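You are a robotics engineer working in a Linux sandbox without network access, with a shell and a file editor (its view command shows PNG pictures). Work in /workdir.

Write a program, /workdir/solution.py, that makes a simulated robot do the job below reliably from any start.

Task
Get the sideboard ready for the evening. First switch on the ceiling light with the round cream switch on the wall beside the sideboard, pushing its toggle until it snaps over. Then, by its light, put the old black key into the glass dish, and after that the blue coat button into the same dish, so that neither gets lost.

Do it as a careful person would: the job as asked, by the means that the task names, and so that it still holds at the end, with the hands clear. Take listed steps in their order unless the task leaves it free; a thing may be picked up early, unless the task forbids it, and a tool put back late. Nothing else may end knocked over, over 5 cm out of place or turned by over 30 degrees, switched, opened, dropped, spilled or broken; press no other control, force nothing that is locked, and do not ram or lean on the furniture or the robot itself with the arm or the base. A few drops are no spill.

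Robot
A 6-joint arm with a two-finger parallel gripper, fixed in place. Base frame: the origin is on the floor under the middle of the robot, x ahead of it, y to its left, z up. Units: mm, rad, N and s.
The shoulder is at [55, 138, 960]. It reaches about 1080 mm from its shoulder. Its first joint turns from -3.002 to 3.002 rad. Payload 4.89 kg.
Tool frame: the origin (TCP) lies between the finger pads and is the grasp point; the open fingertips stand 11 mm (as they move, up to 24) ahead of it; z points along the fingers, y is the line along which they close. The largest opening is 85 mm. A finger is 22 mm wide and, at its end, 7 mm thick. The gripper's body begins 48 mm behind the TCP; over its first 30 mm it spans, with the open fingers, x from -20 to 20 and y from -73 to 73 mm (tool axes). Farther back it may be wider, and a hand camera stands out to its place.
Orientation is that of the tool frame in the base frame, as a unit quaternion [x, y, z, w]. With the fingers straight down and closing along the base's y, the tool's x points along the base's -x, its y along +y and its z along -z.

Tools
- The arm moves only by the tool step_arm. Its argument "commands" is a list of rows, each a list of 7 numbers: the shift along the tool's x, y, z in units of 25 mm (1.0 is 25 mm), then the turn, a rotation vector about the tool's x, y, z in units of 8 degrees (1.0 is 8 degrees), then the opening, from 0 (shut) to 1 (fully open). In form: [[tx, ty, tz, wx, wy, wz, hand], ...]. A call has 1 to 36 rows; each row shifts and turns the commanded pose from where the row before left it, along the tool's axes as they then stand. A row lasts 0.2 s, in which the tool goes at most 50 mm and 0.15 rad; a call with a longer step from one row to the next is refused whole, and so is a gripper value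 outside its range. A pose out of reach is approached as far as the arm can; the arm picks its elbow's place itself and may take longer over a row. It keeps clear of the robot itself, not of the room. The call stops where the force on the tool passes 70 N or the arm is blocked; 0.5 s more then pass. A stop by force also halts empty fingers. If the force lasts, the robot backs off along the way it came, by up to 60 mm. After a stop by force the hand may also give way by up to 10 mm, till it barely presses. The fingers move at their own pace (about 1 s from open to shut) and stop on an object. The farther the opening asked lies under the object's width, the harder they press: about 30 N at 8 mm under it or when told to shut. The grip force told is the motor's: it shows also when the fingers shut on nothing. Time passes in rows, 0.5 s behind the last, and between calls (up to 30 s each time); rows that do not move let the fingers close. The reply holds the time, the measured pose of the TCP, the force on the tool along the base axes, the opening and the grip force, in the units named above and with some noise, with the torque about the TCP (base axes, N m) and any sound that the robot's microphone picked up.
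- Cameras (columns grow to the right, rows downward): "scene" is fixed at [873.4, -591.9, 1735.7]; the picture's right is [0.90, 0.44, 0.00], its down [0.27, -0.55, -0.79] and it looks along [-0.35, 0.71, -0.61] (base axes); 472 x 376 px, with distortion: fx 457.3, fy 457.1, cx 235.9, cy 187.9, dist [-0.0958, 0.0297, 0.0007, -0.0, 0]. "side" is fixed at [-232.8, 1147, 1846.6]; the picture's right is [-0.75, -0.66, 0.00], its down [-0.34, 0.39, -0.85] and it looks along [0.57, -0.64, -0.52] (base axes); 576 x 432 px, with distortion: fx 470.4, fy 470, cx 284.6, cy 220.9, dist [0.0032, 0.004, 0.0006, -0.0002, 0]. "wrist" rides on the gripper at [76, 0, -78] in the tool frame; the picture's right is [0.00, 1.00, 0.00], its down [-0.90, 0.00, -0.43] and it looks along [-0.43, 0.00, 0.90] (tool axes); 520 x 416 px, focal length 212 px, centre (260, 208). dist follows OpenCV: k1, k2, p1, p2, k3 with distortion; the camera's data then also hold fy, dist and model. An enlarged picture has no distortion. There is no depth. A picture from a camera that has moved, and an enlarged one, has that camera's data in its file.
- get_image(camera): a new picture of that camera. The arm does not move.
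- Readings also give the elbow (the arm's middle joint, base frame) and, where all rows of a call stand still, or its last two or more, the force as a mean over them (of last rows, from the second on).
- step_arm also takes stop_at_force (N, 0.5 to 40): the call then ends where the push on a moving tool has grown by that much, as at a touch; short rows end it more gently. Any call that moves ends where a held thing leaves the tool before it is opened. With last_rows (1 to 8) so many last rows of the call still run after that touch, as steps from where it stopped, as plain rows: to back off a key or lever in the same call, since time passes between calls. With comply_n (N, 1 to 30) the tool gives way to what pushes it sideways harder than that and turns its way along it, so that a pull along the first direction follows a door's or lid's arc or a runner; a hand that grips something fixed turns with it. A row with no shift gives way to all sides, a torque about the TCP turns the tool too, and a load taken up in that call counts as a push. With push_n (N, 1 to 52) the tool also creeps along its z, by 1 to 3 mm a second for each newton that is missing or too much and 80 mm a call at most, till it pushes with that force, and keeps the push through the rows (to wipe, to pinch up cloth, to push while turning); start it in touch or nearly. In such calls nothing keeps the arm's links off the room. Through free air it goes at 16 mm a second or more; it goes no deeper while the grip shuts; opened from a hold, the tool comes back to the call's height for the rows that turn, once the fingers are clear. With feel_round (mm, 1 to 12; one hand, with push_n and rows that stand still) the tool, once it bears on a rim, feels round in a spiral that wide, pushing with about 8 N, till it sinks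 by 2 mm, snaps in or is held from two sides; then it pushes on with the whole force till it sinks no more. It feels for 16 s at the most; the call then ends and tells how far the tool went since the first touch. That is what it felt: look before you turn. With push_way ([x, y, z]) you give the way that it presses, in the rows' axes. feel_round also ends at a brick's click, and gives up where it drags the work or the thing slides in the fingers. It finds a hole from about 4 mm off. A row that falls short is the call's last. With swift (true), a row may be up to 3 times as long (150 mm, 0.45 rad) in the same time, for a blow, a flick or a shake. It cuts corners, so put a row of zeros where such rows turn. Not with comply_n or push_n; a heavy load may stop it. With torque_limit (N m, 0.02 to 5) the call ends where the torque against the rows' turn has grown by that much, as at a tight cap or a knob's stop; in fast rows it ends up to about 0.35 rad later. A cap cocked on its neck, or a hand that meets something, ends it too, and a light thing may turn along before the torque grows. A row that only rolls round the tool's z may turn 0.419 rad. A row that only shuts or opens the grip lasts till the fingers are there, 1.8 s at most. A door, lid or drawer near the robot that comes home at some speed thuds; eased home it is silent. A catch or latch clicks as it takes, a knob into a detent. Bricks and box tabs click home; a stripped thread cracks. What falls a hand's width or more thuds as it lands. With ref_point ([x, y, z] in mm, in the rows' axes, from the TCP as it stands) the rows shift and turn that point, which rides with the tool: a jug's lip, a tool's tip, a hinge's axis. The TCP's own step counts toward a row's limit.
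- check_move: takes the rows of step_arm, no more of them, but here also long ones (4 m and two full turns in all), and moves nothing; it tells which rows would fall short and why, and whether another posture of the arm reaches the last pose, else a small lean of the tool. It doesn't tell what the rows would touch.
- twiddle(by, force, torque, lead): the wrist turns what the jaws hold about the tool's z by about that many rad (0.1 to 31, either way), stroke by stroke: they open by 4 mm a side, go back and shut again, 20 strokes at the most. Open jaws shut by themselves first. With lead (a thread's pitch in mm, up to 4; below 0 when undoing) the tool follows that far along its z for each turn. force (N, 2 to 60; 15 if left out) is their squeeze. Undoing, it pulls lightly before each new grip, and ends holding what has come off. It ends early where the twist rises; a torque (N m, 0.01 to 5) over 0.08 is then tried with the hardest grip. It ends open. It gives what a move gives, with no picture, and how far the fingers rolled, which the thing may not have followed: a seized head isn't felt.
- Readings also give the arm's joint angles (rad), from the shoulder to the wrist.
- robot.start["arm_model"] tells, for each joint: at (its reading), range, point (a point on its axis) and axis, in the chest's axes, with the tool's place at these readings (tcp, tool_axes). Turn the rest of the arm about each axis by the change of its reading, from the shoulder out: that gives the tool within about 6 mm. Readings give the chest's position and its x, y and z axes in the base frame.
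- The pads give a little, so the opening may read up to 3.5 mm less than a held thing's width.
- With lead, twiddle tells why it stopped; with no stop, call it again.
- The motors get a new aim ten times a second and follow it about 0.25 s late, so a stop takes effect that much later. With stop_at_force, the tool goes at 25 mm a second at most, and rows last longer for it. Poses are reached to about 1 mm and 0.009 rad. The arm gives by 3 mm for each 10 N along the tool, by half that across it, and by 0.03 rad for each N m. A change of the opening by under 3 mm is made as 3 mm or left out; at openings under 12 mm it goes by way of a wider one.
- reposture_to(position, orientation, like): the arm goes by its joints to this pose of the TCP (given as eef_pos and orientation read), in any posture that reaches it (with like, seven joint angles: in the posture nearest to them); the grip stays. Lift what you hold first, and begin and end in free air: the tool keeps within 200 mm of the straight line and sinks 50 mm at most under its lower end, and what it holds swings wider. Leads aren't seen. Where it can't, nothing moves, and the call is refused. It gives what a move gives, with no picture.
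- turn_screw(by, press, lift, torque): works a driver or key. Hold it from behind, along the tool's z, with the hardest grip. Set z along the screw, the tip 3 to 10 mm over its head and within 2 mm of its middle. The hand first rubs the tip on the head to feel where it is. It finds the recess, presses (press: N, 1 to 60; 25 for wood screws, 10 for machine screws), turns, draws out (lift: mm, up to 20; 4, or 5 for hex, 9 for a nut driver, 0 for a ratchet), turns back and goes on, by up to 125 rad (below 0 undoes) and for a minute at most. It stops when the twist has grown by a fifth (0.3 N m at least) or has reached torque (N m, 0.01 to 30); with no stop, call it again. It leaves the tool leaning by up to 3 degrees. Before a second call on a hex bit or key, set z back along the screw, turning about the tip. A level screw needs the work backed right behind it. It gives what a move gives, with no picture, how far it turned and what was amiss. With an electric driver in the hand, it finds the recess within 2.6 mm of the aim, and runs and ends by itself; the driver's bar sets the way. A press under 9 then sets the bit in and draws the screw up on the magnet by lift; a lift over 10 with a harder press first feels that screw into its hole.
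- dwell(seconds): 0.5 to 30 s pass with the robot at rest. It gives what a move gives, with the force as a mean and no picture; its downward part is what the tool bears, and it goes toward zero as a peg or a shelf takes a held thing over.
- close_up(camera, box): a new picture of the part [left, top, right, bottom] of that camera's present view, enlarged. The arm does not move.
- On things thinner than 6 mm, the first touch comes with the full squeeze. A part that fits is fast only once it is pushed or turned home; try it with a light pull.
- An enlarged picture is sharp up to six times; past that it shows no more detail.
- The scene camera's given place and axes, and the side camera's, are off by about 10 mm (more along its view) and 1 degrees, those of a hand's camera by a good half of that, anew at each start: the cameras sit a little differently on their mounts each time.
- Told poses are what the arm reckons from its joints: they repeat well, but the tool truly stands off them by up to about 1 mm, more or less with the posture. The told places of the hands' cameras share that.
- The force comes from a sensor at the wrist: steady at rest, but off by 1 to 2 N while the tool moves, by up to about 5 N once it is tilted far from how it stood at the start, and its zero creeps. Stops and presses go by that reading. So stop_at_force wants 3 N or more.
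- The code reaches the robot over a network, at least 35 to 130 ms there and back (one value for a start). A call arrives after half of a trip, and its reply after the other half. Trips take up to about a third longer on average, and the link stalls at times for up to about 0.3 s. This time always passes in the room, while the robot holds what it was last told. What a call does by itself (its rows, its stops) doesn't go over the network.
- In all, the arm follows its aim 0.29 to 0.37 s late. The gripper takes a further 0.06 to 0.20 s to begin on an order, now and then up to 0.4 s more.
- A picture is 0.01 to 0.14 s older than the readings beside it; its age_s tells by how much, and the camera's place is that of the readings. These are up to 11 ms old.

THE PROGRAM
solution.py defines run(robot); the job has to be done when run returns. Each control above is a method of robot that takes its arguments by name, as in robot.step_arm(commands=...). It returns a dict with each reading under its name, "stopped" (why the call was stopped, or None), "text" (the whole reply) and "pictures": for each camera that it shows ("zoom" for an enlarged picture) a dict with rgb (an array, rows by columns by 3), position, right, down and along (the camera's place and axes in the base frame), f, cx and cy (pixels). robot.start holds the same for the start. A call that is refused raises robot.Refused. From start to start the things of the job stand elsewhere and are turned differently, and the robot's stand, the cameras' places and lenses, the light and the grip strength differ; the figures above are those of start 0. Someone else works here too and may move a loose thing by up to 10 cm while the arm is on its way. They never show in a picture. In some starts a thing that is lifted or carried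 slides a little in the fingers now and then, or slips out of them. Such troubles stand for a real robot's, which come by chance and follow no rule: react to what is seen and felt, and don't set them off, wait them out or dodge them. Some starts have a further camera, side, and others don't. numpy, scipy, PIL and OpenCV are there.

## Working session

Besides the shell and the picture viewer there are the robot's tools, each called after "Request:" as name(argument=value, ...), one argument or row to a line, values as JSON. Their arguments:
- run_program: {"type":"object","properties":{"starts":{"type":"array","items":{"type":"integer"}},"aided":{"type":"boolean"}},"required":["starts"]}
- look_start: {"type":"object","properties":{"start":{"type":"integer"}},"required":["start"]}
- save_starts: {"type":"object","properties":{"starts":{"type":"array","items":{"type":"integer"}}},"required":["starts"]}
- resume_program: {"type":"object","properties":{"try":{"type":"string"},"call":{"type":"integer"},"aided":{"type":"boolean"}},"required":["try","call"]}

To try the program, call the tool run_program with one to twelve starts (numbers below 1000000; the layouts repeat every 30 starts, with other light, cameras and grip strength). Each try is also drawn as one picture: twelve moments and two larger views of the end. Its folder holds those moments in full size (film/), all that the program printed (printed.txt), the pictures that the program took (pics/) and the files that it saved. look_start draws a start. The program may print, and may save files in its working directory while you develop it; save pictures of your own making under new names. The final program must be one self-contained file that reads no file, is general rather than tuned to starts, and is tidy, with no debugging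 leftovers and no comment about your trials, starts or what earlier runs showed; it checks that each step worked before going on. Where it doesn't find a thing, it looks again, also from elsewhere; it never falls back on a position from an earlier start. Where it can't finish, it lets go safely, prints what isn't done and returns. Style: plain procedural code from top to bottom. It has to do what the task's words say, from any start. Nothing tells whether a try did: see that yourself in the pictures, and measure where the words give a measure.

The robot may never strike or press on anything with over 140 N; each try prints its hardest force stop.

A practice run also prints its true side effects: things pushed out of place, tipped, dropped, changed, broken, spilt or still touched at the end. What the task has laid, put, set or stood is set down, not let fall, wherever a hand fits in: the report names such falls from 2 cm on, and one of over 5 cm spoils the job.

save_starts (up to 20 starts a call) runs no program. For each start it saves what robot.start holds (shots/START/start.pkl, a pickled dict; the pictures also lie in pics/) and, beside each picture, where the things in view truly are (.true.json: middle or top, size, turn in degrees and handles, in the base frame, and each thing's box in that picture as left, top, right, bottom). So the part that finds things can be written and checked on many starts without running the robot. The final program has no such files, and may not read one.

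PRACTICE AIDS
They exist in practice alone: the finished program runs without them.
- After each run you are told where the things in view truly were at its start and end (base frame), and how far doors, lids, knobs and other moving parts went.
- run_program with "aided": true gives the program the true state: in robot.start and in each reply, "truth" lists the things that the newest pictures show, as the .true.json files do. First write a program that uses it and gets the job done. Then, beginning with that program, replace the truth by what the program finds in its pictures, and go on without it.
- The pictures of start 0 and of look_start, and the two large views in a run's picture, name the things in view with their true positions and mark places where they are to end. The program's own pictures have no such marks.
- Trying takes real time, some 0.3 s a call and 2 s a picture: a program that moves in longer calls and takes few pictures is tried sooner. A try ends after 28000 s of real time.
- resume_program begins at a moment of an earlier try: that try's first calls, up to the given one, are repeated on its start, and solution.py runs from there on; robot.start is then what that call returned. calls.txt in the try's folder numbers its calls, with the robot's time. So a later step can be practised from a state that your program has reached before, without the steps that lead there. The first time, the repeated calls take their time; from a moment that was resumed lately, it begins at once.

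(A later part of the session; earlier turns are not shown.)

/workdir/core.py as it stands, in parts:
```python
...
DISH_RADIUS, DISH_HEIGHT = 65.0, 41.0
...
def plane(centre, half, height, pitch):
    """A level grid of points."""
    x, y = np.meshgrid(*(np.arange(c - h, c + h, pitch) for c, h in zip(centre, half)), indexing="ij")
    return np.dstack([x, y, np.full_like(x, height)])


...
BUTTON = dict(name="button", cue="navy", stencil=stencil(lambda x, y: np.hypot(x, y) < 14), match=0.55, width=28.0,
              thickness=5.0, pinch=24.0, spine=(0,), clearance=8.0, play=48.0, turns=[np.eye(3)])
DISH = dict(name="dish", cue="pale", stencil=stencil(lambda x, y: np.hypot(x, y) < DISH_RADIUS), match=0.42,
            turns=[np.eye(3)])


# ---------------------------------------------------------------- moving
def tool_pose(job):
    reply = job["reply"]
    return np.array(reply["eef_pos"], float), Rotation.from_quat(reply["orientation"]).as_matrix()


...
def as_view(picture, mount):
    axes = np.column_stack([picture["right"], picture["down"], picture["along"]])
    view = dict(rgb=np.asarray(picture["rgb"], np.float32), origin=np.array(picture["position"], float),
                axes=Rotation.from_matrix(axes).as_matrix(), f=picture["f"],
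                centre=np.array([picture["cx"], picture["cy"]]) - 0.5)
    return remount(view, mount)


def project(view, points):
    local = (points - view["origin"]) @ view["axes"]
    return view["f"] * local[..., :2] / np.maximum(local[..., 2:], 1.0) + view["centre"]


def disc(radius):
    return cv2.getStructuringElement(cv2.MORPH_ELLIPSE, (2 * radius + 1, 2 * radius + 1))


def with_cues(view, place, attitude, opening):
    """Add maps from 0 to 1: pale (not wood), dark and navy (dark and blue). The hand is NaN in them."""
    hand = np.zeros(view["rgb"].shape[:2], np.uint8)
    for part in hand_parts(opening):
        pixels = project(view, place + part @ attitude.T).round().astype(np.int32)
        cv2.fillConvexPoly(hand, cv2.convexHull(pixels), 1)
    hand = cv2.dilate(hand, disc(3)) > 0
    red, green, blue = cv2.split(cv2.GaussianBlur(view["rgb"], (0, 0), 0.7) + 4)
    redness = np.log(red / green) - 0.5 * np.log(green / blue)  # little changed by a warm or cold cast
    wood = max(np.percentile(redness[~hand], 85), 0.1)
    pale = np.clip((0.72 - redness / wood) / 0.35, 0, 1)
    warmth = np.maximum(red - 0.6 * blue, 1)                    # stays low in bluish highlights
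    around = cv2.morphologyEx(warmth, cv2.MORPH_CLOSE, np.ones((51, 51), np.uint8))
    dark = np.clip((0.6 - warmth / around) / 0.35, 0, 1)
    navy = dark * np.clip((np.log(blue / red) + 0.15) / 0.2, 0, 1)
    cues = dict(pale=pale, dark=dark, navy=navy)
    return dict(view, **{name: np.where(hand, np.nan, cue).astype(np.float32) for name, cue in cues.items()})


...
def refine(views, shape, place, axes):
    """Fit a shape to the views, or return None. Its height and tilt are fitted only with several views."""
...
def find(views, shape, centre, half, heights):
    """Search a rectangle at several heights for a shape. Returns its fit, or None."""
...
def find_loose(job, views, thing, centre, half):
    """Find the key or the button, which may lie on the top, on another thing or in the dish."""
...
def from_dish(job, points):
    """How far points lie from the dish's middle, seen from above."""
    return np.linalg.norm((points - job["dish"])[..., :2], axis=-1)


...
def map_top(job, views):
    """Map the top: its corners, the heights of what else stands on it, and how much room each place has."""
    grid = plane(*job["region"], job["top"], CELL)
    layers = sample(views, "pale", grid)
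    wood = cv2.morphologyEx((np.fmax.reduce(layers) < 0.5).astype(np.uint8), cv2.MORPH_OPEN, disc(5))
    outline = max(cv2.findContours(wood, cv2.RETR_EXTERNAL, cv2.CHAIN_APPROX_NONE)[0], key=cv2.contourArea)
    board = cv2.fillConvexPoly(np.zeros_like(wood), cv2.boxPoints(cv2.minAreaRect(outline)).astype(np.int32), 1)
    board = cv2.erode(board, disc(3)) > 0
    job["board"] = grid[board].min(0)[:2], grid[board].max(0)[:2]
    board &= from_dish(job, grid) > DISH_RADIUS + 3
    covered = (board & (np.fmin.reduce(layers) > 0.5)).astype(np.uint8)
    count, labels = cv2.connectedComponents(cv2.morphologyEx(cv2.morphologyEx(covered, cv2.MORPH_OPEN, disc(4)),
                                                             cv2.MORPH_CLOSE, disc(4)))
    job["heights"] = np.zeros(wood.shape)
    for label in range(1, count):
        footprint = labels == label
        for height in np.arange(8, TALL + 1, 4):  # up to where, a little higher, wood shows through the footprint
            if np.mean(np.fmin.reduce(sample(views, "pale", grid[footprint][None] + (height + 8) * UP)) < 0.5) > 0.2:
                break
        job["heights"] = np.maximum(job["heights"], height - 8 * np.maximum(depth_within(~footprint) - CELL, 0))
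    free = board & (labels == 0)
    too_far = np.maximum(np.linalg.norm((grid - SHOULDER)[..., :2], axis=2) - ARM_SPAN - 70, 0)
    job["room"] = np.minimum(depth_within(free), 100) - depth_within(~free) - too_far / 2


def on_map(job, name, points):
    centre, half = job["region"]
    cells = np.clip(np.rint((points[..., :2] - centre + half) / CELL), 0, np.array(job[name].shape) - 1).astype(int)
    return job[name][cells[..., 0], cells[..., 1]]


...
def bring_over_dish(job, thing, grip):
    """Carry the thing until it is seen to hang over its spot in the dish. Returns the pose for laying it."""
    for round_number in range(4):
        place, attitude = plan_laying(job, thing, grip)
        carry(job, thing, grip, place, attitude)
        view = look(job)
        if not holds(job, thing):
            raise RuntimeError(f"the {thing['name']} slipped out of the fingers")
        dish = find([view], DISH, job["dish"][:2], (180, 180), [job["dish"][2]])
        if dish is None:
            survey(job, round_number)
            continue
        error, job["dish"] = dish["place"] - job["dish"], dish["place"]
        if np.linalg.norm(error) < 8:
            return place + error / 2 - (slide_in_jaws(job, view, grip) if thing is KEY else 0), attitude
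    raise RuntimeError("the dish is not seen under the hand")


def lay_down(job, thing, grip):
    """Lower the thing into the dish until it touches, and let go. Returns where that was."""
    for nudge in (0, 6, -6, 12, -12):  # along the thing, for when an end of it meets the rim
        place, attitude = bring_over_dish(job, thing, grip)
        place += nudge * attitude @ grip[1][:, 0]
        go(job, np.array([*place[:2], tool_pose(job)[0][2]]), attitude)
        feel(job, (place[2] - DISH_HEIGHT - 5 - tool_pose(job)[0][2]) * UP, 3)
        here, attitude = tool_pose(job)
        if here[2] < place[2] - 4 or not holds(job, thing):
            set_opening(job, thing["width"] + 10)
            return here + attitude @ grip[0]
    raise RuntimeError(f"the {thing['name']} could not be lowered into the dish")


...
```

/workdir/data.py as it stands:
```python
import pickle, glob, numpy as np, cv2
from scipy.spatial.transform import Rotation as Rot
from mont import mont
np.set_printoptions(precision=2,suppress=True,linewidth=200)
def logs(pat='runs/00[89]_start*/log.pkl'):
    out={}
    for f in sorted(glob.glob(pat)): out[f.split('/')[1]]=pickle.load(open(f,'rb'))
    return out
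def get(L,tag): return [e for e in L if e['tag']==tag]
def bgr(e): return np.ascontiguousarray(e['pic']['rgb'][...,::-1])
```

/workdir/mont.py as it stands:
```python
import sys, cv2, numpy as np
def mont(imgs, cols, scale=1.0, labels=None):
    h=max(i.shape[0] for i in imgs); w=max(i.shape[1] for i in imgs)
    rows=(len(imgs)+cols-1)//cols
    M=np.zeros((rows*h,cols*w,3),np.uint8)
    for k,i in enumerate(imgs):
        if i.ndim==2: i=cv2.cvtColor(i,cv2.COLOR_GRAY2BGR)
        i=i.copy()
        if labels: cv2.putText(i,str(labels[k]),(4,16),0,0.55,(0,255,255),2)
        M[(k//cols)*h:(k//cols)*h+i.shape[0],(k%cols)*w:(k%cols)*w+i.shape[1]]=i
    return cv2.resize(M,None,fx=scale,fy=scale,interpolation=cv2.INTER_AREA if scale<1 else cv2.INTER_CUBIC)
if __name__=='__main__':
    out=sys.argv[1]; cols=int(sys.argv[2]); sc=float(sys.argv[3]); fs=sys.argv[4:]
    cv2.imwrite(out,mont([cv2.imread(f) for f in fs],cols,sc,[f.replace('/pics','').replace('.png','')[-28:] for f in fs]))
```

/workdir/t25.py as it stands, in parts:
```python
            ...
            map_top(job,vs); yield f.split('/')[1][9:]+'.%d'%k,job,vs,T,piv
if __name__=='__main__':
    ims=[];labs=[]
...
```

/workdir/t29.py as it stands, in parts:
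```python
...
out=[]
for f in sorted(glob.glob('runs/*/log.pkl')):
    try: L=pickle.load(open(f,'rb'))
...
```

View /workdir/v/a.png

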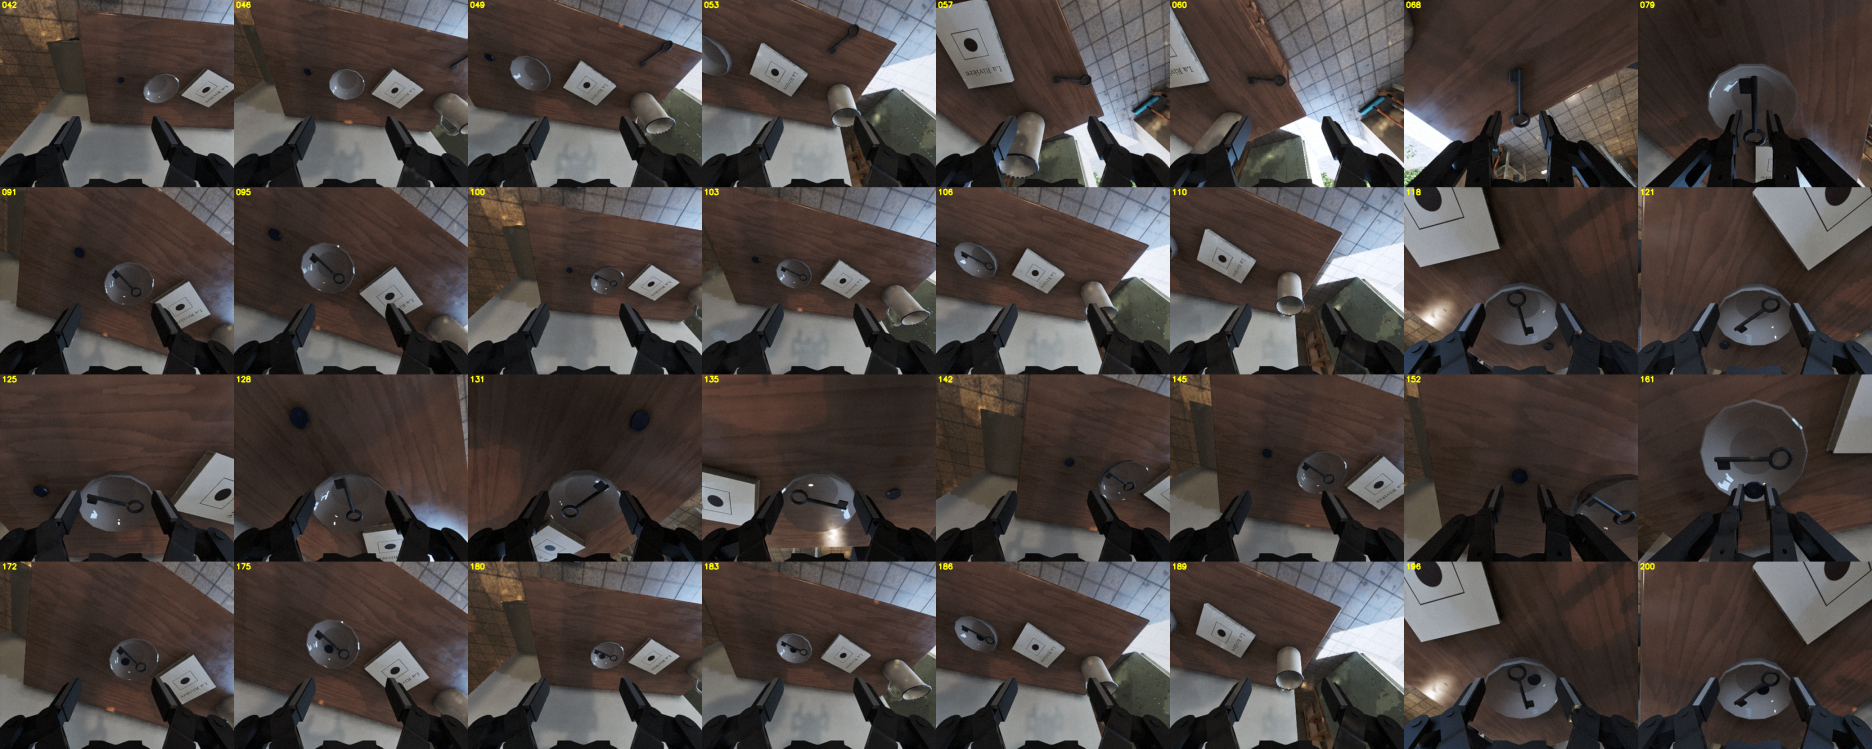

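```bash
cd /workdir; cat core.py harness.txt > solution.py; cat >> solution.py <<'E'

_pid=put_in_dish
_loc=locate
def locate(job,thing,round_number):
    if round_number>=3: raise KeyboardInterrupt
    return _loc(job,thing,round_number)
_run2=run
def run(robot):
    try: _run2(robot)
    except KeyboardInterrupt: print('cut')
E
```

```text
(no output)
```

Request:
run_program(
  starts=[1055],
  aided=true,
)

```text
start 1055: the program ran to its end; ended at 326 s after 223 calls; force stops 0; side effects: none; picture: runs/045_start1055/film.png
truly, at the start (base frame, mm): kitchen light switch middle [834.0, -200.0, 1257.0], turned to 0.0 degrees (shut 0.0, open 48.0); old key middle [430.0, 674.0, 854.0], turned -35.0 degrees; glass dish middle [600.0, 284.0, 870.0], turned -110.0 degrees; coat button middle [589.0, 131.0, 852.0], turned 42.0 degrees
truly, at the end (base frame, mm): kitchen light switch middle [834.0, -200.0, 1243.0], turned to 48.0 degrees (shut 0.0, open 48.0); old key middle [600.0, 284.0, 877.0], turned -109.0 degrees; glass dish middle [600.0, 284.0, 870.0], turned -109.0 degrees; coat button middle [623.0, 276.0, 857.0], turned 7.0 degrees; book middle [605.0, 496.0, 858.0], turned -20.0 degrees; Bouchons drawer middle [770.0, 305.0, 1341.0], slid to 0.0 (shut 0.0, open 107.0); Graines drawer middle [770.0, 155.0, 1341.0], slid to 0.0 (shut 0.0, open 107.0); Timbres drawer middle [770.0, 455.0, 1341.0], slid to 0.0 (shut 0.0, open 107.0)
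truly, parts that move: kitchen light switch turns from 0 (shut) to 48 (open) degrees: 0 at the start, 0 to 48 on the way, 48 at the end; Graines drawer slides from 0 (shut) to 107 (open) mm: 0 at the start, 0 to 0 on the way, 0 at the end; Bouchons drawer slides from 0 (shut) to 107 (open) mm: 0 at the start, 0 to 0 on the way, 0 at the end; Timbres drawer slides from 0 (shut) to 107 (open) mm: 0 at the start, 0 to 0 on the way, 0 at the end; Boutons drawer slides from 0 (shut) to 107 (open) mm: 0 at the start, 0 to 0 on the way, 0 at the end
Trying again: the key is not seen in the dish.
Trying again: the button is not seen in the dish.
Trying again: the button was not found.
Trying again: the button was not found.
cut
```

```bash
cd /workdir; cp core.py solution.py; grep -E "FIND|Trying|MAP" runs/045_start1055/log.txt | cut -c1-130 | head -50
```

```text
FIND dish None 4 0.61 [599.1 284.9 888.5] yaw 0 tilt 0 ERR [-0.9  0.9 -2.5] -110.0 0
MAP top 847.5 [(40.0, 476)]
FIND key 9.0 4 0.71 [430.7 674.1 851.4] yaw -35 tilt 0 ERR [ 0.7  0.1 -3.1] -35.0 0
FIND key 9.0 2 0.76 [430.  675.4 850.4] yaw -35 tilt 0 ERR [-0.   1.4 -4.1] -35.0 0
FIND key 9.0 1 0.79 [429.5 675.3 852. ] yaw -34 tilt 0 ERR [-0.5  1.3 -2.5] -35.0 0
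FIND dish None 1 0.44 [598.6 283.9 888.5] yaw 0 tilt 0 ERR [-1.4 -0.1 -2.5] -110.0 0
FIND key 9.0 1 0.88 [598.8 284.4 905.2] yaw -109 tilt 0 ERR [-0.2  0.4 -3.3] -109.0 0
FIND dish None 2 0.69 [599.3 284.1 887.2] yaw 0 tilt 0 ERR [-0.7  0.1 -3.8] -110.0 0
FIND key 9.0 2 none [599.0, 284.0, 877.0]
FIND key 32.0 2 0.44 [579.  253.5 910.1] yaw -179 tilt 76 ERR [-20.  -30.5  32.6] -109.0 0
Trying again: the key is not seen in the dish.
FIND dish None 4 0.63 [598.2 284.9 888.9] yaw 0 tilt 0 ERR [-1.8  0.9 -2.1] -110.0 0
MAP top 847.9 [(32.0, 531)]
FIND key 9.0 4 none [599.0, 284.0, 877.0]
FIND key 32.0 4 none [599.0, 284.0, 877.0]
FIND key 9.0 2 none [599.0, 284.0, 877.0]
FIND key 32.0 2 none [599.0, 284.0, 877.0]
FIND key 9.0 2 none [599.0, 284.0, 877.0]
FIND key 32.0 2 none [599.0, 284.0, 877.0]
FIND key 9.0 2 0.73 [598.5 284.1 873.8] yaw -109 tilt 1 ERR [-0.5  0.1 -3.7] -109.0 0
FIND key 9.0 2 none [599.0, 284.0, 877.0]
FIND key 32.0 2 0.48 [595.5 283.6 876.2] yaw -97 tilt -13 ERR [-3.5 -0.4 -1.3] -109.0 0
FIND key 9.0 2 none [599.0, 284.0, 877.0]
FIND key 32.0 2 none [599.0, 284.0, 877.0]
FIND key 9.0 2 0.84 [598.9 284.2 874.4] yaw -110 tilt 0 ERR [-0.1  0.2 -3.1] -109.0 0
FIND button 5.0 4 0.84 [590.5 131.9 848.1] yaw 0 tilt 0 ERR [ 1.5  0.9 -4.4] 42.0 0
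FIND button 5.0 2 0.89 [589.5 131.8 847.2] yaw 0 tilt 0 ERR [ 0.5  0.8 -5.3] 42.0 0
FIND button 5.0 1 0.93 [588.2 131.3 850.4] yaw 0 tilt 0 ERR [-0.8  0.3 -2.1] 42.0 0
FIND dish None 1 0.56 [599.2 283.4 888.9] yaw 0 tilt 0 ERR [-0.8 -0.6 -2.1] -110.0 0
FIND dish None 2 0.71 [599.5 284.  887.8] yaw 0 tilt 0 ERR [-0.5  0.  -3.2] -109.0 0
FIND button 5.0 2 none [623.0, 276.0, 857.0]
Trying again: the button is not seen in the dish.
FIND dish None 4 0.63 [598.5 284.9 889.5] yaw 0 tilt 0 ERR [-1.5  0.9 -1.5] -109.0 0
MAP top 848.5 [(36.0, 470)]
FIND button 5.0 4 none [623.0, 276.0, 857.0]
FIND button 5.0 2 0.57 [525.6 140.3 893.2] yaw 0 tilt 0 ERR [ -97.4 -135.7   35.7] 7.0 0
FIND button 5.0 2 0.57 [525.6 140.3 893.2] yaw 0 tilt 0 ERR [ -97.4 -135.7   35.7] 7.0 0
FIND button 5.0 2 none [623.0, 276.0, 857.0]
FIND button 5.0 2 none [623.0, 276.0, 857.0]
FIND button 5.0 2 none [623.0, 276.0, 857.0]
FIND button 5.0 2 none [623.0, 276.0, 857.0]
Trying again: the button was not found.
FIND dish None 4 0.62 [599.5 284.6 888.2] yaw 0 tilt 0 ERR [-0.5  0.6 -2.8] -109.0 0
MAP top 847.2 [(56.0, 475)]
FIND button 5.0 4 none [623.0, 276.0, 857.0]
FIND button 5.0 2 0.56 [529.7 143.4 892. ] yaw 0 tilt 0 ERR [ -93.3 -132.6   34.5] 7.0 0
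FIND button 5.0 2 0.56 [529.7 143.4 892. ] yaw 0 tilt 0 ERR [ -93.3 -132.6   34.5] 7.0 0
FIND button 5.0 2 none [623.0, 276.0, 857.0]
FIND button 5.0 2 none [623.0, 276.0, 857.0]
FIND button 5.0 2 none [623.0, 276.0, 857.0]
```

```bash
cd /workdir; cat > t33.py <<'E'
from data import *
import core,sys
from core import *
L=pickle.load(open('runs/045_start1055/log.pkl','rb'))
S=[e for e in L if 'survey' in e['tag'] or 'inspect' in e['tag'] or 'dish' in e['tag']]
def V(e):
    p,a=tool_pose(dict(reply=e['r'])); return with_cues(as_view(e['pic'],e['mount']),p,a,e['r']['grip_width'])
ins=[e for e in S if e['tag']=='put_in_dish inspect']
P=[S[2],[e for e in S if 'bring' in e['tag']][0],ins[0],ins[2]]
im=[]
for k in ('rgb','pale','dark'):
    for e in P:
        v=V(e); im.append(np.clip(bgr(e)*1.6,0,255).astype(np.uint8) if k=='rgb' else (np.nan_to_num(v[k],nan=.5)*255).astype(np.uint8))
cv2.imwrite('v/a.png',mont([i[:300] for i in im],4,0.8))
for e in ins[2:3]:
    v=V(e); t=e['truth']
    for name,p in dict(key=np.array(t['old key']['centre']),btn=np.array(t['coat button']['centre']),dish=np.array([570,300,860]),dish2=np.array([600,245,870]),wood=np.array([500,300,850])).items():
        x,y=project(v,p.astype(float)).astype(int); print(name,v['rgb'][y-1:y+2,x-1:x+2].mean((0,1)))
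E
python t33.py
```

```text
key [23.   24.56 29.67]
btn [ 8.67 11.67 20.78]
dish [52.78 44.67 43.  ]
dish2 [21.11 21.89 24.11]
wood [67.56 50.22 43.67]
```

View /workdir/v/a.png

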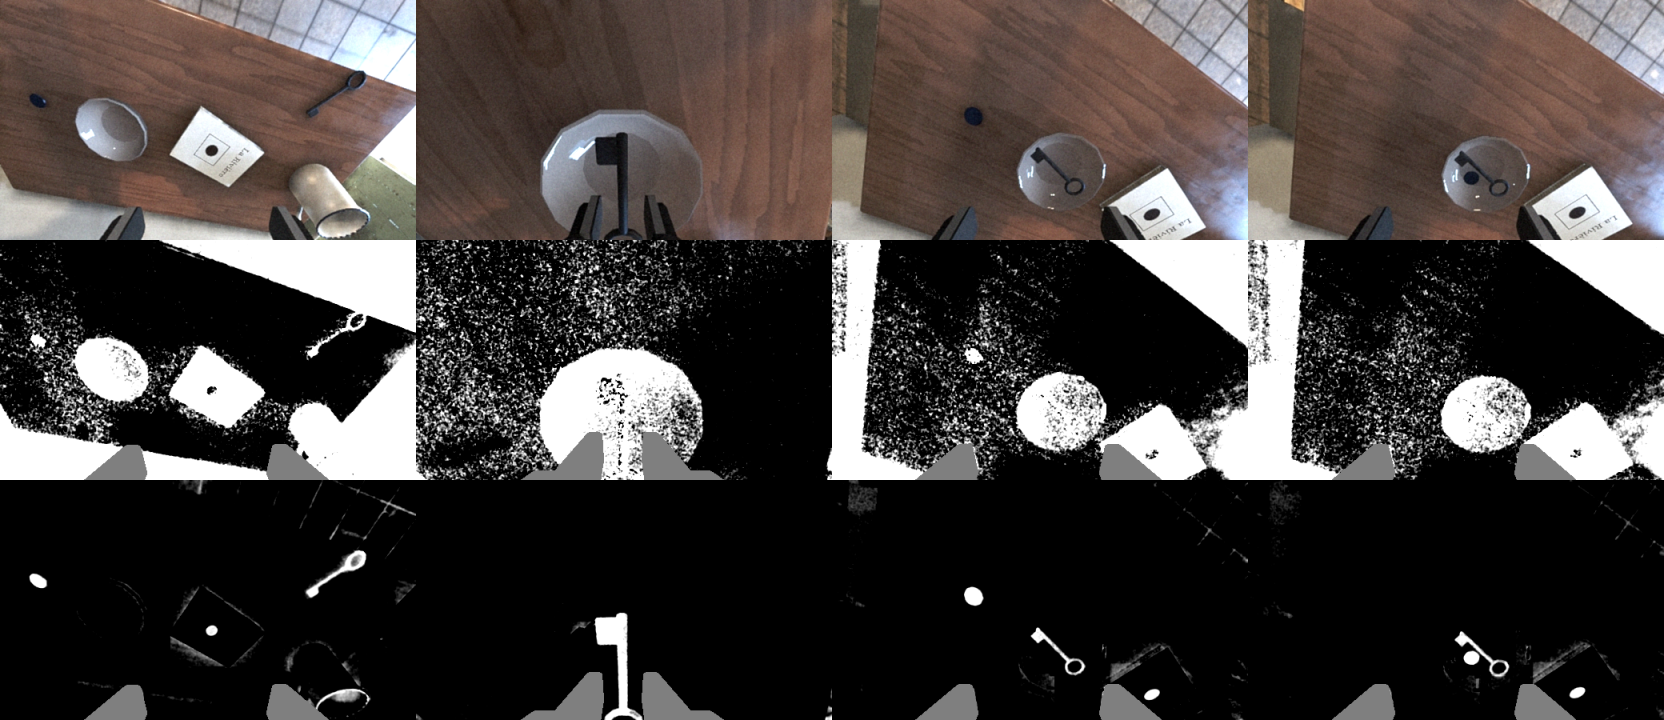

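```bash
cd /workdir; grep BOARD runs/045_start1055/log.txt runs/041_start1025/log.txt | cut -c1-90; nproc; cat > t34.py <<'E'
import pickle,glob,sys,numpy as np,types
from multiprocessing import Pool
import cv2; cv2.setNumThreads(1)
np.set_printoptions(precision=1,suppress=True,linewidth=200)
def load(path):
    m=types.ModuleType('m'); exec(open(path).read(),m.__dict__); return m
def surveys():
    out=[];seen=set()
    for f in sorted(glob.glob('runs/*/log.pkl'),reverse=True):
        st=f.split('start')[1].split('/')[0]
        if st in seen: continue
        try: L=pickle.load(open(f,'rb'))
        except Exception: continue
        S=[e for e in L if 'survey' in e.get('tag','') and e.get('mount') is not None and 'r' in e][:4]
        if len(S)==4 and 'kitchen light switch' in S[-1]['truth']:
            seen.add(st); D=[e for e in L if ('lay_down' in e['tag'])][:2]; out.append((st,S,D))
    return out
def one(a):
    path,(st,S,D),dim,noise=a; c=load(path); rng=np.random.default_rng(0)
    def V(e):
        pic=dict(e['pic']); x=pic['rgb']*dim
        if noise: x=x+rng.normal(0,noise,x.shape)
        pic['rgb']=np.clip(np.round(x),0,255)
        p,at=c.tool_pose(dict(reply=e['r'])); return c.with_cues(c.as_view(pic,e['mount']),p,at,e['r']['grip_width'])
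    views=[V(e) for e in S]; T=S[-1]['truth']; sw=np.array(T['kitchen light switch']['pivot'])+[-19,0,8]
    job=dict(switch=sw,region=(sw[:2]+[-230,620],np.array([300,520])))
    d=c.find(views,c.DISH,*job['region'],np.arange(700.,1000,10))
    if d is None: return st,None
    job['dish']=d['place']; job['top']=d['place'][2]-41; c.map_top(job,views)
    jug=sw*[1,1,0]+[-184,950,0]; book=np.array(T['book']['centre'],float)
    g=c.plane(*job['region'],0,4); far=(np.linalg.norm((g-jug)[...,:2],axis=2)>130)&(np.linalg.norm((g-book)[...,:2],axis=2)>150)
    near=[]
    for e in D:
        t=np.array(e['truth']['glass dish']['centre'],float); f=c.find([V(e)],dict(c.DISH,match=0),t[:2],(180,180),[d['place'][2]])
        near.append((f['score'],np.linalg.norm((f['place']-t)[:2])))
    near=np.array(near or [(np.nan,np.nan)])
    return st,np.r_[d['score']*100,d['place']-T['glass dish']['centre']-[0,0,21],job['board'][0]-sw[:2],job['board'][1]-sw[:2],c.on_map(job,'heights',jug),c.on_map(job,'heights',book),(job['heights'][far]>0).sum(),near[:,0].min()*100,near[:,1].max()]
if __name__=='__main__':
    try: A=pickle.load(open('v/surveys.pkl','rb'))
    except Exception: A=surveys(); pickle.dump(A,open('v/surveys.pkl','wb'))
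    print(len(A),'cols: score dx dy dz | board lo, hi | jug book false | nearscore nearerr')
    with Pool() as P:
        for path in sys.argv[2:]:
            for dim,noise in eval(sys.argv[1]):
                R=P.map(one,[(path,a,dim,noise) for a in A]); ok=[(s,r) for s,r in R if r is not None]; M=np.array([r for s,r in ok])
                med=np.nanmedian(M,0); bad=[s for s,r in ok if abs(r[4:8]-med[4:8]).max()>40 or r[8]<120 or r[10]>50 or r[9]>40 or r[11]<42]
                print(path,dim,noise,'nodish',len(R)-len(ok),'bad',len(bad),bad[:8]); print('  min',np.nanmin(M,0)); print('  med',med); print('  max',np.nanmax(M,0))
E
for s in 1.5 2.5; do sed "s|^    wood = max(np.percentile|    redness = cv2.GaussianBlur(redness, (0, 0), $s)\n&|" core.py > v/c_$s.py; done; time OMP_NUM_THREADS=1 python t34.py "[(1,0),(0.7,3)]" core.py v/c_1.5.py v/c_2.5.py
```

```text
runs/045_start1055/log.txt:BOARD [394.3   4.2] [586.3 828.2]
runs/045_start1055/log.txt:BOARD [394.3   0.2] [590.3 828.2]
runs/045_start1055/log.txt:BOARD [394.3  -3.8] [586.3 828.2]
runs/045_start1055/log.txt:BOARD [390.3   0.2] [586.3 828.2]
runs/041_start1025/log.txt:BOARD [401.4   3.7] [849.4 827.7]
2
51 cols: score dx dy dz | board lo, hi | jug book false | nearscore nearerr
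core.py 1 0 nodish 0 bad 4 ['1055', '59', '28', '20']
  min [  61.5   -1.3   -1.    -4.4 -438.   196.  -246.   976.     0.     0.     0.    39.4    0.3]
  med [  77.    -0.1    1.1   -2.6 -430.   204.    22.  1032.   160.    16.     0.    63.4    1. ]
  max [  83.7    2.2    3.4    0.6 -430.   208.    26.  1036.   160.    20.  1406.    71.2    4.1]multiprocessing.pool.RemoteTraceback: 
"""
Traceback (most recent call last):
  File "/workdir/t34.py", line 29, in one
    job['dish']=d['place']; job['top']=d['place'][2]-41; c.map_top(job,views)
                                                         ~~~~~~~~~^^^^^^^^^^^
  File "<string>", line 495, in map_top
ValueError: max() iterable argument is empty
"""

The above exception was the direct cause of the following exception:

Traceback (most recent call last):
  File "/workdir/t34.py", line 45, in <module>
    R=P.map(one,[(path,a,dim,noise) for a in A]); ok=[(s,r) for s,r in R if r is not None]; M=np.array([r for s,r in ok])
ValueError: max() iterable argument is empty

real	1m5.038s
user	1m52.217s
sys	0m5.545s
```

```bash
cd /workdir; sed -i "s|job\['top'\]=d\['place'\]\[2\]-41; c.map_top(job,views)|job['top']=d['place'][2]-41\n    try: c.map_top(job,views)\n    except (ValueError,RuntimeError): return st,None|" t34.py; time OMP_NUM_THREADS=1 python t34.py "[(1,0),(0.7,3)]" v/c_1.5.py v/c_2.5.py
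```

```text
51 cols: score dx dy dz | board lo, hi | jug book false | nearscore nearerr
v/c_1.5.py 1 0 nodish 0 bad 3 ['59', '28', '20']
  min [  60.    -1.4   -1.3   -5.  -438.   196.    10.  1012.   160.     0.     0.    40.3    0.3]
  med [  75.5    0.2    0.9   -2.7 -430.   204.    22.  1028.   160.    16.     0.    62.9    1. ]
  max [  81.9    2.4    3.8    1.6 -430.   208.    26.  1036.   160.    20.  1459.    71.4    4.7]
v/c_1.5.py 0.7 3 nodish 0 bad 5 ['1055', '59', '28', '20', '15']
  min [  57.2   -1.5   -1.3   -5.1 -442.   192.  -250.   980.     0.     0.     0.    36.1    0.2]
  med [  73.     0.2    0.7   -3.  -438.   200.    22.  1028.   160.    20.     0.    61.7    1. ]
  max [  80.3    2.2    3.7    1.1 -430.   208.    30.  1032.   160.    20.  1453.    70.9    5.1]
v/c_2.5.py 1 0 nodish 0 bad 3 ['59', '28', '20']
  min [  55.5   -1.5   -1.5   -5.6 -438.   196.    10.  1008.   160.     0.     0.    41.     0.3]
  med [  72.4    0.6    0.6   -2.9 -434.   200.    18.  1028.   160.    20.     0.    61.5    1.1]
  max [  79.     2.8    4.     2.6 -430.   208.    26.  1036.   160.    20.  1488.    70.2    4.9]
v/c_2.5.py 0.7 3 nodish 0 bad 3 ['59', '28', '20']
  min [  55.    -1.3   -1.6   -5.7 -438.   192.   -14.   980.   160.     0.     0.    38.3    0.2]
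  med [  70.8    0.6    0.5   -3.2 -438.   200.    22.  1028.   160.    20.     0.    61.4    1.1]
  max [  78.5    2.8    3.6    1.9 -430.   204.    30.  1032.   160.    20.  1504.    71.4    4.7]
real	2m18.622s
user	3m54.093s
sys	0m7.969s
```

```bash
cd /workdir; sed "s|^    wood = max(np.percentile|    redness = cv2.GaussianBlur(redness, (0, 0), 2)\n&|" core.py > v/c_2.py; cat > t35.py <<'E'
from t34 import *
from mont import mont
A=pickle.load(open('v/surveys.pkl','rb')); c=load('v/c_2.py')
with Pool() as P: R=P.map(one,[('v/c_2.py',a,1,0) for a in A])
print('near',sorted((round(float(r[11])),s) for s,r in R if r[11]==r[11])[:10])
im=[]
for (s,r),a in zip(R,A):
    if s in('59','28','20'): print(s,r,a[1][-1]['truth']['book']['centre'])
    if r[11]<48:
        for e in a[2]:
            p,at=c.tool_pose(dict(reply=e['r'])); v=c.with_cues(c.as_view(e['pic'],e['mount']),p,at,e['r']['grip_width'])
            t=np.array(e['truth']['glass dish']['centre'],float); f=c.find([v],dict(c.DISH,match=0),t[:2],(180,180),[888.])
            if f['score']<.48: im.append((s+' %.2f'%f['score'],np.vstack([e['pic']['rgb'][...,::-1],np.dstack([np.nan_to_num(v['pale'],nan=.5)*255]*3).astype(np.uint8)])))
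cv2.imwrite('v/a.png',mont([i for _,i in im[:5]],5,.6,[s for s,_ in im]))
E
OMP_NUM_THREADS=1 python t35.py
```

```text
near [(40, '59'), (44, '1055'), (46, '15'), (48, '23'), (51, '1020'), (52, '1025'), (52, '52'), (57, '10'), (57, '29'), (57, '40')]
59 [  64.    -0.2    3.2    0.5 -430.   204.    18.  1008.   160.    16.     0.    40.4    3.6] [555.0, 552.0, 858.0]
28 [  71.2   -1.1   -1.4   -0.6 -438.   200.    14.  1020.   160.     0.  1243.    60.4    2.8] [740.0, 380.0, 1454.0]
20 [  68.2   -1.3   -0.2   -1.1 -430.   204.    14.  1028.   160.     0.  1479.    70.7    1.3] [790.0, 380.0, 1454.0]
```

View /workdir/v/a.png

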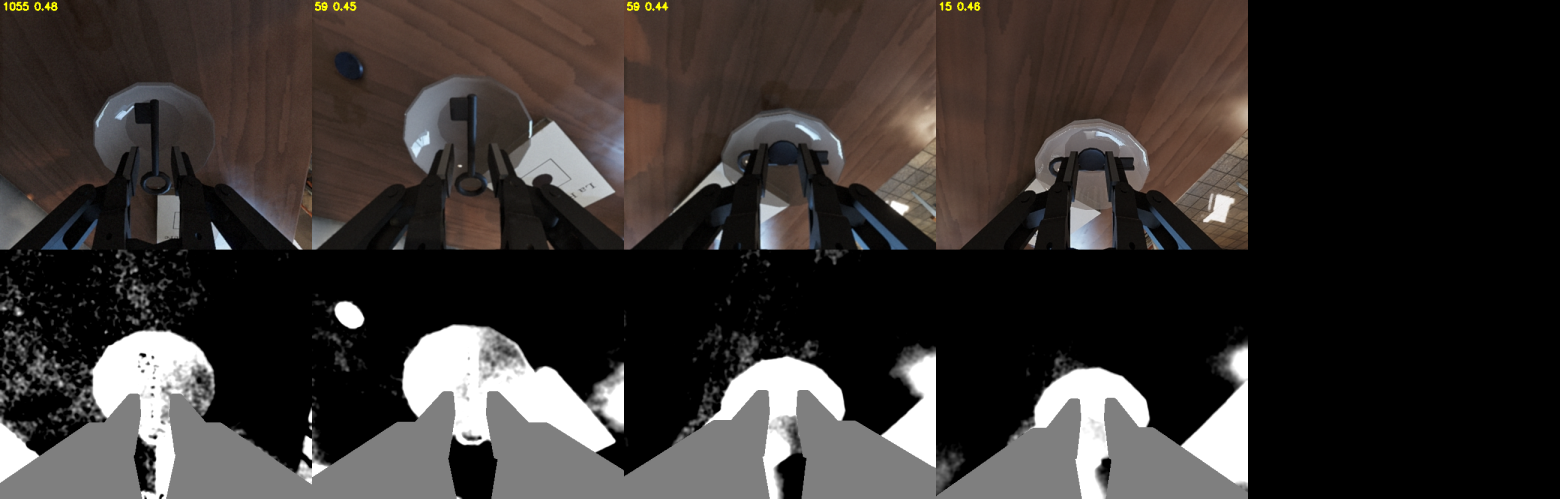

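```bash
cd /workdir; python - <<'E'
s=open('core.py').read()
def rep(a,b):
    global s
    assert s.count(a)==1,a
    s=s.replace(a,b)
rep('''    wood = max(np.percentile(redness''','''    redness = cv2.GaussianBlur(redness, (0, 0), 2)              # colour is grainy in a dim picture
    wood = max(np.percentile(redness''')
rep('''    wood = cv2.morphologyEx((np.fmax.reduce(layers) < 0.5).astype(np.uint8), cv2.MORPH_OPEN, disc(5))
''','''    wood = (np.fmax.reduce(layers) < 0.5) | (from_dish(job, grid) < DISH_RADIUS + 30)  # there is top under the dish
    wood = cv2.morphologyEx(wood.astype(np.uint8), cv2.MORPH_OPEN, disc(5))
''')
rep('''            turns=[np.eye(3)])


# ---------------------------------------------------------------- moving''','''            turns=[np.eye(3)])
DISH_UNDER_HAND = dict(DISH, match=0.3)  # the fingers hide part of its rim


# ---------------------------------------------------------------- moving''')
rep('dish = find([view], DISH, job','dish = find([view], DISH_UNDER_HAND, job')
open('core.py','w').write(s)
t=open('t34.py').read()
t=t.replace("book=np.array(T['book']['centre'],float)","book=np.array(T['book']['centre'],float)\n    if book[2]>900: book=g0=None\n    if book is None: book=c.plane(*job['region'],0,4)[(job['heights']>10)&(job['heights']<30)].mean(0)")
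t=t.replace("    near=[]\n","    near=[]; loose=[]\n    for th,n in ((c.KEY,'old key'),(c.BUTTON,'coat button')):\n        f=c.find_loose(job,views,th,*job['region']); loose+=[0,99] if f is None else [f['score']*100,np.linalg.norm((f['place']-T[n]['centre'])[:2])]\n")
t=t.replace("near[:,1].max()]","near[:,1].max(),loose]").replace("r[11]<42]","r[11]<32 or r[14]>15 or r[16]>15]")
open('t34.py','w').write(t)
E
time OMP_NUM_THREADS=1 python t34.py "[(1,0),(0.7,3)]" core.py
```

```text
51 cols: score dx dy dz | board lo, hi | jug book false | nearscore nearerr
core.py 1 0 nodish 0 bad 1 ['20']
  min [  57.9   -1.5   -1.4   -5.4 -438.   196.    10.  1008.   160.    16.     0.    40.4    0.2   48.8    0.1    0.     0.4]
  med [  74.     0.4    0.7   -2.9 -434.   200.    22.  1028.   160.    20.     0.    62.3    1.    63.8    1.5   75.     2.1]
  max [  80.5    2.6    4.     2.1 -430.   204.    26.  1036.   160.    20.     8.    70.7    5.    79.1    3.5   84.2   99. ]
core.py 0.7 3 nodish 0 bad 3 ['1055', '59', '20']
  min [  56.5   -1.3   -1.5   -5.5 -438.   196.  -154.   980.   160.    16.     0.    37.3    0.3   47.9    0.2    0.     0.4]
  med [  72.3    0.4    0.7   -3.  -438.   200.    22.  1028.   160.    20.     0.    61.9    1.    61.5    1.4   73.1    2.3]
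  max [  79.6    2.5    3.7    1.5 -430.   208.    30.  1032.   160.    20.     3.    71.4    5.1   78.5    3.5   82.2   99. ]
real	5m45.039s
user	9m54.249s
sys	0m13.774s
```

Request:
save_starts(
  starts=[2000,2001,2002,2003,2004,2005,2006,2007,2008,2009,2010,2011,2012,2013,2014,2015,2016,2017,2018,2019],
)

```text
shots/2000: start.pkl, pics/000_scene.true.json, pics/000_wrist.true.json, pics/000_side.true.json
shots/2001: start.pkl, pics/000_scene.true.json, pics/000_wrist.true.json, pics/000_side.true.json
shots/2002: start.pkl, pics/000_scene.true.json, pics/000_wrist.true.json, pics/000_side.true.json
shots/2003: start.pkl, pics/000_scene.true.json, pics/000_wrist.true.json, pics/000_side.true.json
shots/2004: start.pkl, pics/000_scene.true.json, pics/000_wrist.true.json, pics/000_side.true.json
shots/2005: start.pkl, pics/000_scene.true.json, pics/000_wrist.true.json, pics/000_side.true.json
shots/2006: start.pkl, pics/000_scene.true.json, pics/000_wrist.true.json, pics/000_side.true.json
shots/2007: start.pkl, pics/000_scene.true.json, pics/000_wrist.true.json, pics/000_side.true.json
shots/2008: start.pkl, pics/000_scene.true.json, pics/000_wrist.true.json, pics/000_side.true.json
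shots/2009: start.pkl, pics/000_scene.true.json, pics/000_wrist.true.json, pics/000_side.true.json
shots/2010: start.pkl, pics/000_scene.true.json, pics/000_wrist.true.json, pics/000_side.true.json
shots/2011: start.pkl, pics/000_scene.true.json, pics/000_wrist.true.json, pics/000_side.true.json
shots/2012: start.pkl, pics/000_scene.true.json, pics/000_wrist.true.json, pics/000_side.true.json
shots/2013: start.pkl, pics/000_scene.true.json, pics/000_wrist.true.json, pics/000_side.true.json
shots/2014: start.pkl, pics/000_scene.true.json, pics/000_wrist.true.json, pics/000_side.true.json
shots/2015: start.pkl, pics/000_scene.true.json, pics/000_wrist.true.json, pics/000_side.true.json
shots/2016: start.pkl, pics/000_scene.true.json, pics/000_wrist.true.json, pics/000_side.true.json
shots/2017: start.pkl, pics/000_scene.true.json, pics/000_wrist.true.json, pics/000_side.true.json
shots/2018: start.pkl, pics/000_scene.true.json, pics/000_wrist.true.json, pics/000_side.true.json
shots/2019: start.pkl, pics/000_scene.true.json, pics/000_wrist.true.json, pics/000_side.true.json
```

```bash
cd /workdir; cat > t36.py <<'E'
from t34 import *
from mont import mont
A=pickle.load(open('v/surveys.pkl','rb')); c=load('core.py'); im=[]
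for a in A:
    if a[0] in('20','59','1055'):
        for k in ((1,0),(.7,3)): print(a[0],k,one(('core.py',a,*k))[1][[4,5,6,7,13,14,15,16]])
        T=a[1][-1]['truth']; b=np.array(T['coat button']['centre'],float); V=[]
        for e in a[1]:
            p,at=c.tool_pose(dict(reply=e['r'])); V.append(c.with_cues(c.as_view(e['pic'],e['mount']),p,at,e['r']['grip_width']))
        print(b,T['glass dish']['centre'],[round(float(c.refine(V,dict(c.BUTTON,match=-1,cue=q),b-[0,0,3],np.eye(3))['score']),2) for q in('navy','dark')])
        if a[0]!='1055':
            row=[]
            for v in V:
                x,y=c.project(v,b); print('   ',round(x),round(y),cv2.getRectSubPix(v['rgb'],(3,3),(float(x),float(y))).mean((0,1)))
E
OMP_NUM_THREADS=1 python t36.py; cat > t37.py <<'E'
import glob,cv2,numpy as np
R={}
for f in glob.glob('shots/*/pics/000_wrist.png')+glob.glob('runs/0[34]*/pics/000_wrist.png'):
    s=f.split('/')[1].split('start')[-1]; x=cv2.imread(f).astype(np.float32)
    g=x.mean(2); n=x[...,2]-x[...,1]; n=n-cv2.blur(n,(5,5)); m=(cv2.blur(g,(5,5))>30)&(cv2.blur(g,(5,5))<90)
    w=x[:250].reshape(-1,3); w=np.median(w,0)
    R[s]=(1.48*np.median(abs(n[m])),np.median(g[:250]),np.log(w[2]/w[0]))
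for i,name,rev in((0,'grain',1),(1,'dim',0),(2,'cold',0),(2,'warm',1)):
    o=sorted(R,key=lambda s:R[s][i],reverse=bool(rev)); print(name,[(s,round(float(R[s][i]),2)) for s in o[:8]],'median',round(float(R[o[len(o)//2]][i]),2))
print(len(R),R['1055'])
E
python t37.py
```

```text
1055 (1, 0) [-438.   204.    18.  1024.    70.6    0.7   84.2    2. ]
1055 (0.7, 3) [-438.   200.  -154.  1028.    67.7    0.8   82.     1.9]
[589. 131. 852.] [600.0, 284.0, 870.0] [0.84, 0.86]
59 (1, 0) [-430.   204.    18.  1008.    62.6    1.8   71.6    2.1]
59 (0.7, 3) [-438.   200.    18.   980.    61.1    1.8   70.7    2.4]
[502. 263. 852.] [520.0, 392.0, 870.0] [0.72, 0.84]
    288 157 [28.3 32.  41.6]
    180 134 [26.5 28.7 33.8]
    53 89 [30.9 32.9 42.4]
    -114 23 [85.4 60.3 49.6]
20 (1, 0) [-430.   204.    14.  1028.    73.7    0.9    0.    99. ]
20 (0.7, 3) [-430.   208.    18.  1028.    72.8    1.     0.    99. ]
[630. 208. 852.] [591.0, 263.0, 870.0] [0.07, 0.09]
    -26 118 [116.6 110.7 107.5]
    103 161 [191.9 196.3 195.4]
    209 190 [179.7 183.9 185.1]
    306 200 [25.  24.3 27.9]
grain [('33', 1.72), ('40', 1.72), ('2014', 1.66), ('39', 1.6), ('30', 1.6), ('1058', 1.6), ('1038', 1.6), ('2019', 1.54)] median 1.01
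dim [('56', 44.67), ('35', 53.0), ('2', 53.0), ('1022', 55.0), ('6', 55.33), ('2012', 56.33), ('37', 57.33), ('1040', 57.33)] median 69.33
cold [('2013', 0.16), ('1055', 0.19), ('1057', 0.2), ('41', 0.21), ('39', 0.24), ('1056', 0.24), ('1037', 0.24), ('1049', 0.25)] median 0.4
warm [('31', 0.57), ('1059', 0.56), ('43', 0.51), ('12', 0.5), ('1036', 0.5), ('2019', 0.5), ('52', 0.49), ('26', 0.48)] median 0.39
118 (np.float32(1.5392014), np.float32(71.333336), np.float32(0.18975648))
```

```bash
cd /workdir; cp core.py solution.py; cp core.py core_v6.py; awk 'length>120' solution.py; diff core_v5.py solution.py
```

```text
123a124
> DISH_UNDER_HAND = dict(DISH, match=0.3)  # the fingers hide part of its rim
236a238
>     redness = cv2.GaussianBlur(redness, (0, 0), 2)              # colour is grainy in a dim picture
494c496,497
<     wood = cv2.morphologyEx((np.fmax.reduce(layers) < 0.5).astype(np.uint8), cv2.MORPH_OPEN, disc(5))
---
>     wood = (np.fmax.reduce(layers) < 0.5) | (from_dish(job, grid) < DISH_RADIUS + 30)  # there is top under the dish
>     wood = cv2.morphologyEx(wood.astype(np.uint8), cv2.MORPH_OPEN, disc(5))
736c739
<         dish = find([view], DISH, job["dish"][:2], (180, 180), [job["dish"][2]])
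---
>         dish = find([view], DISH_UNDER_HAND, job["dish"][:2], (180, 180), [job["dish"][2]])
```

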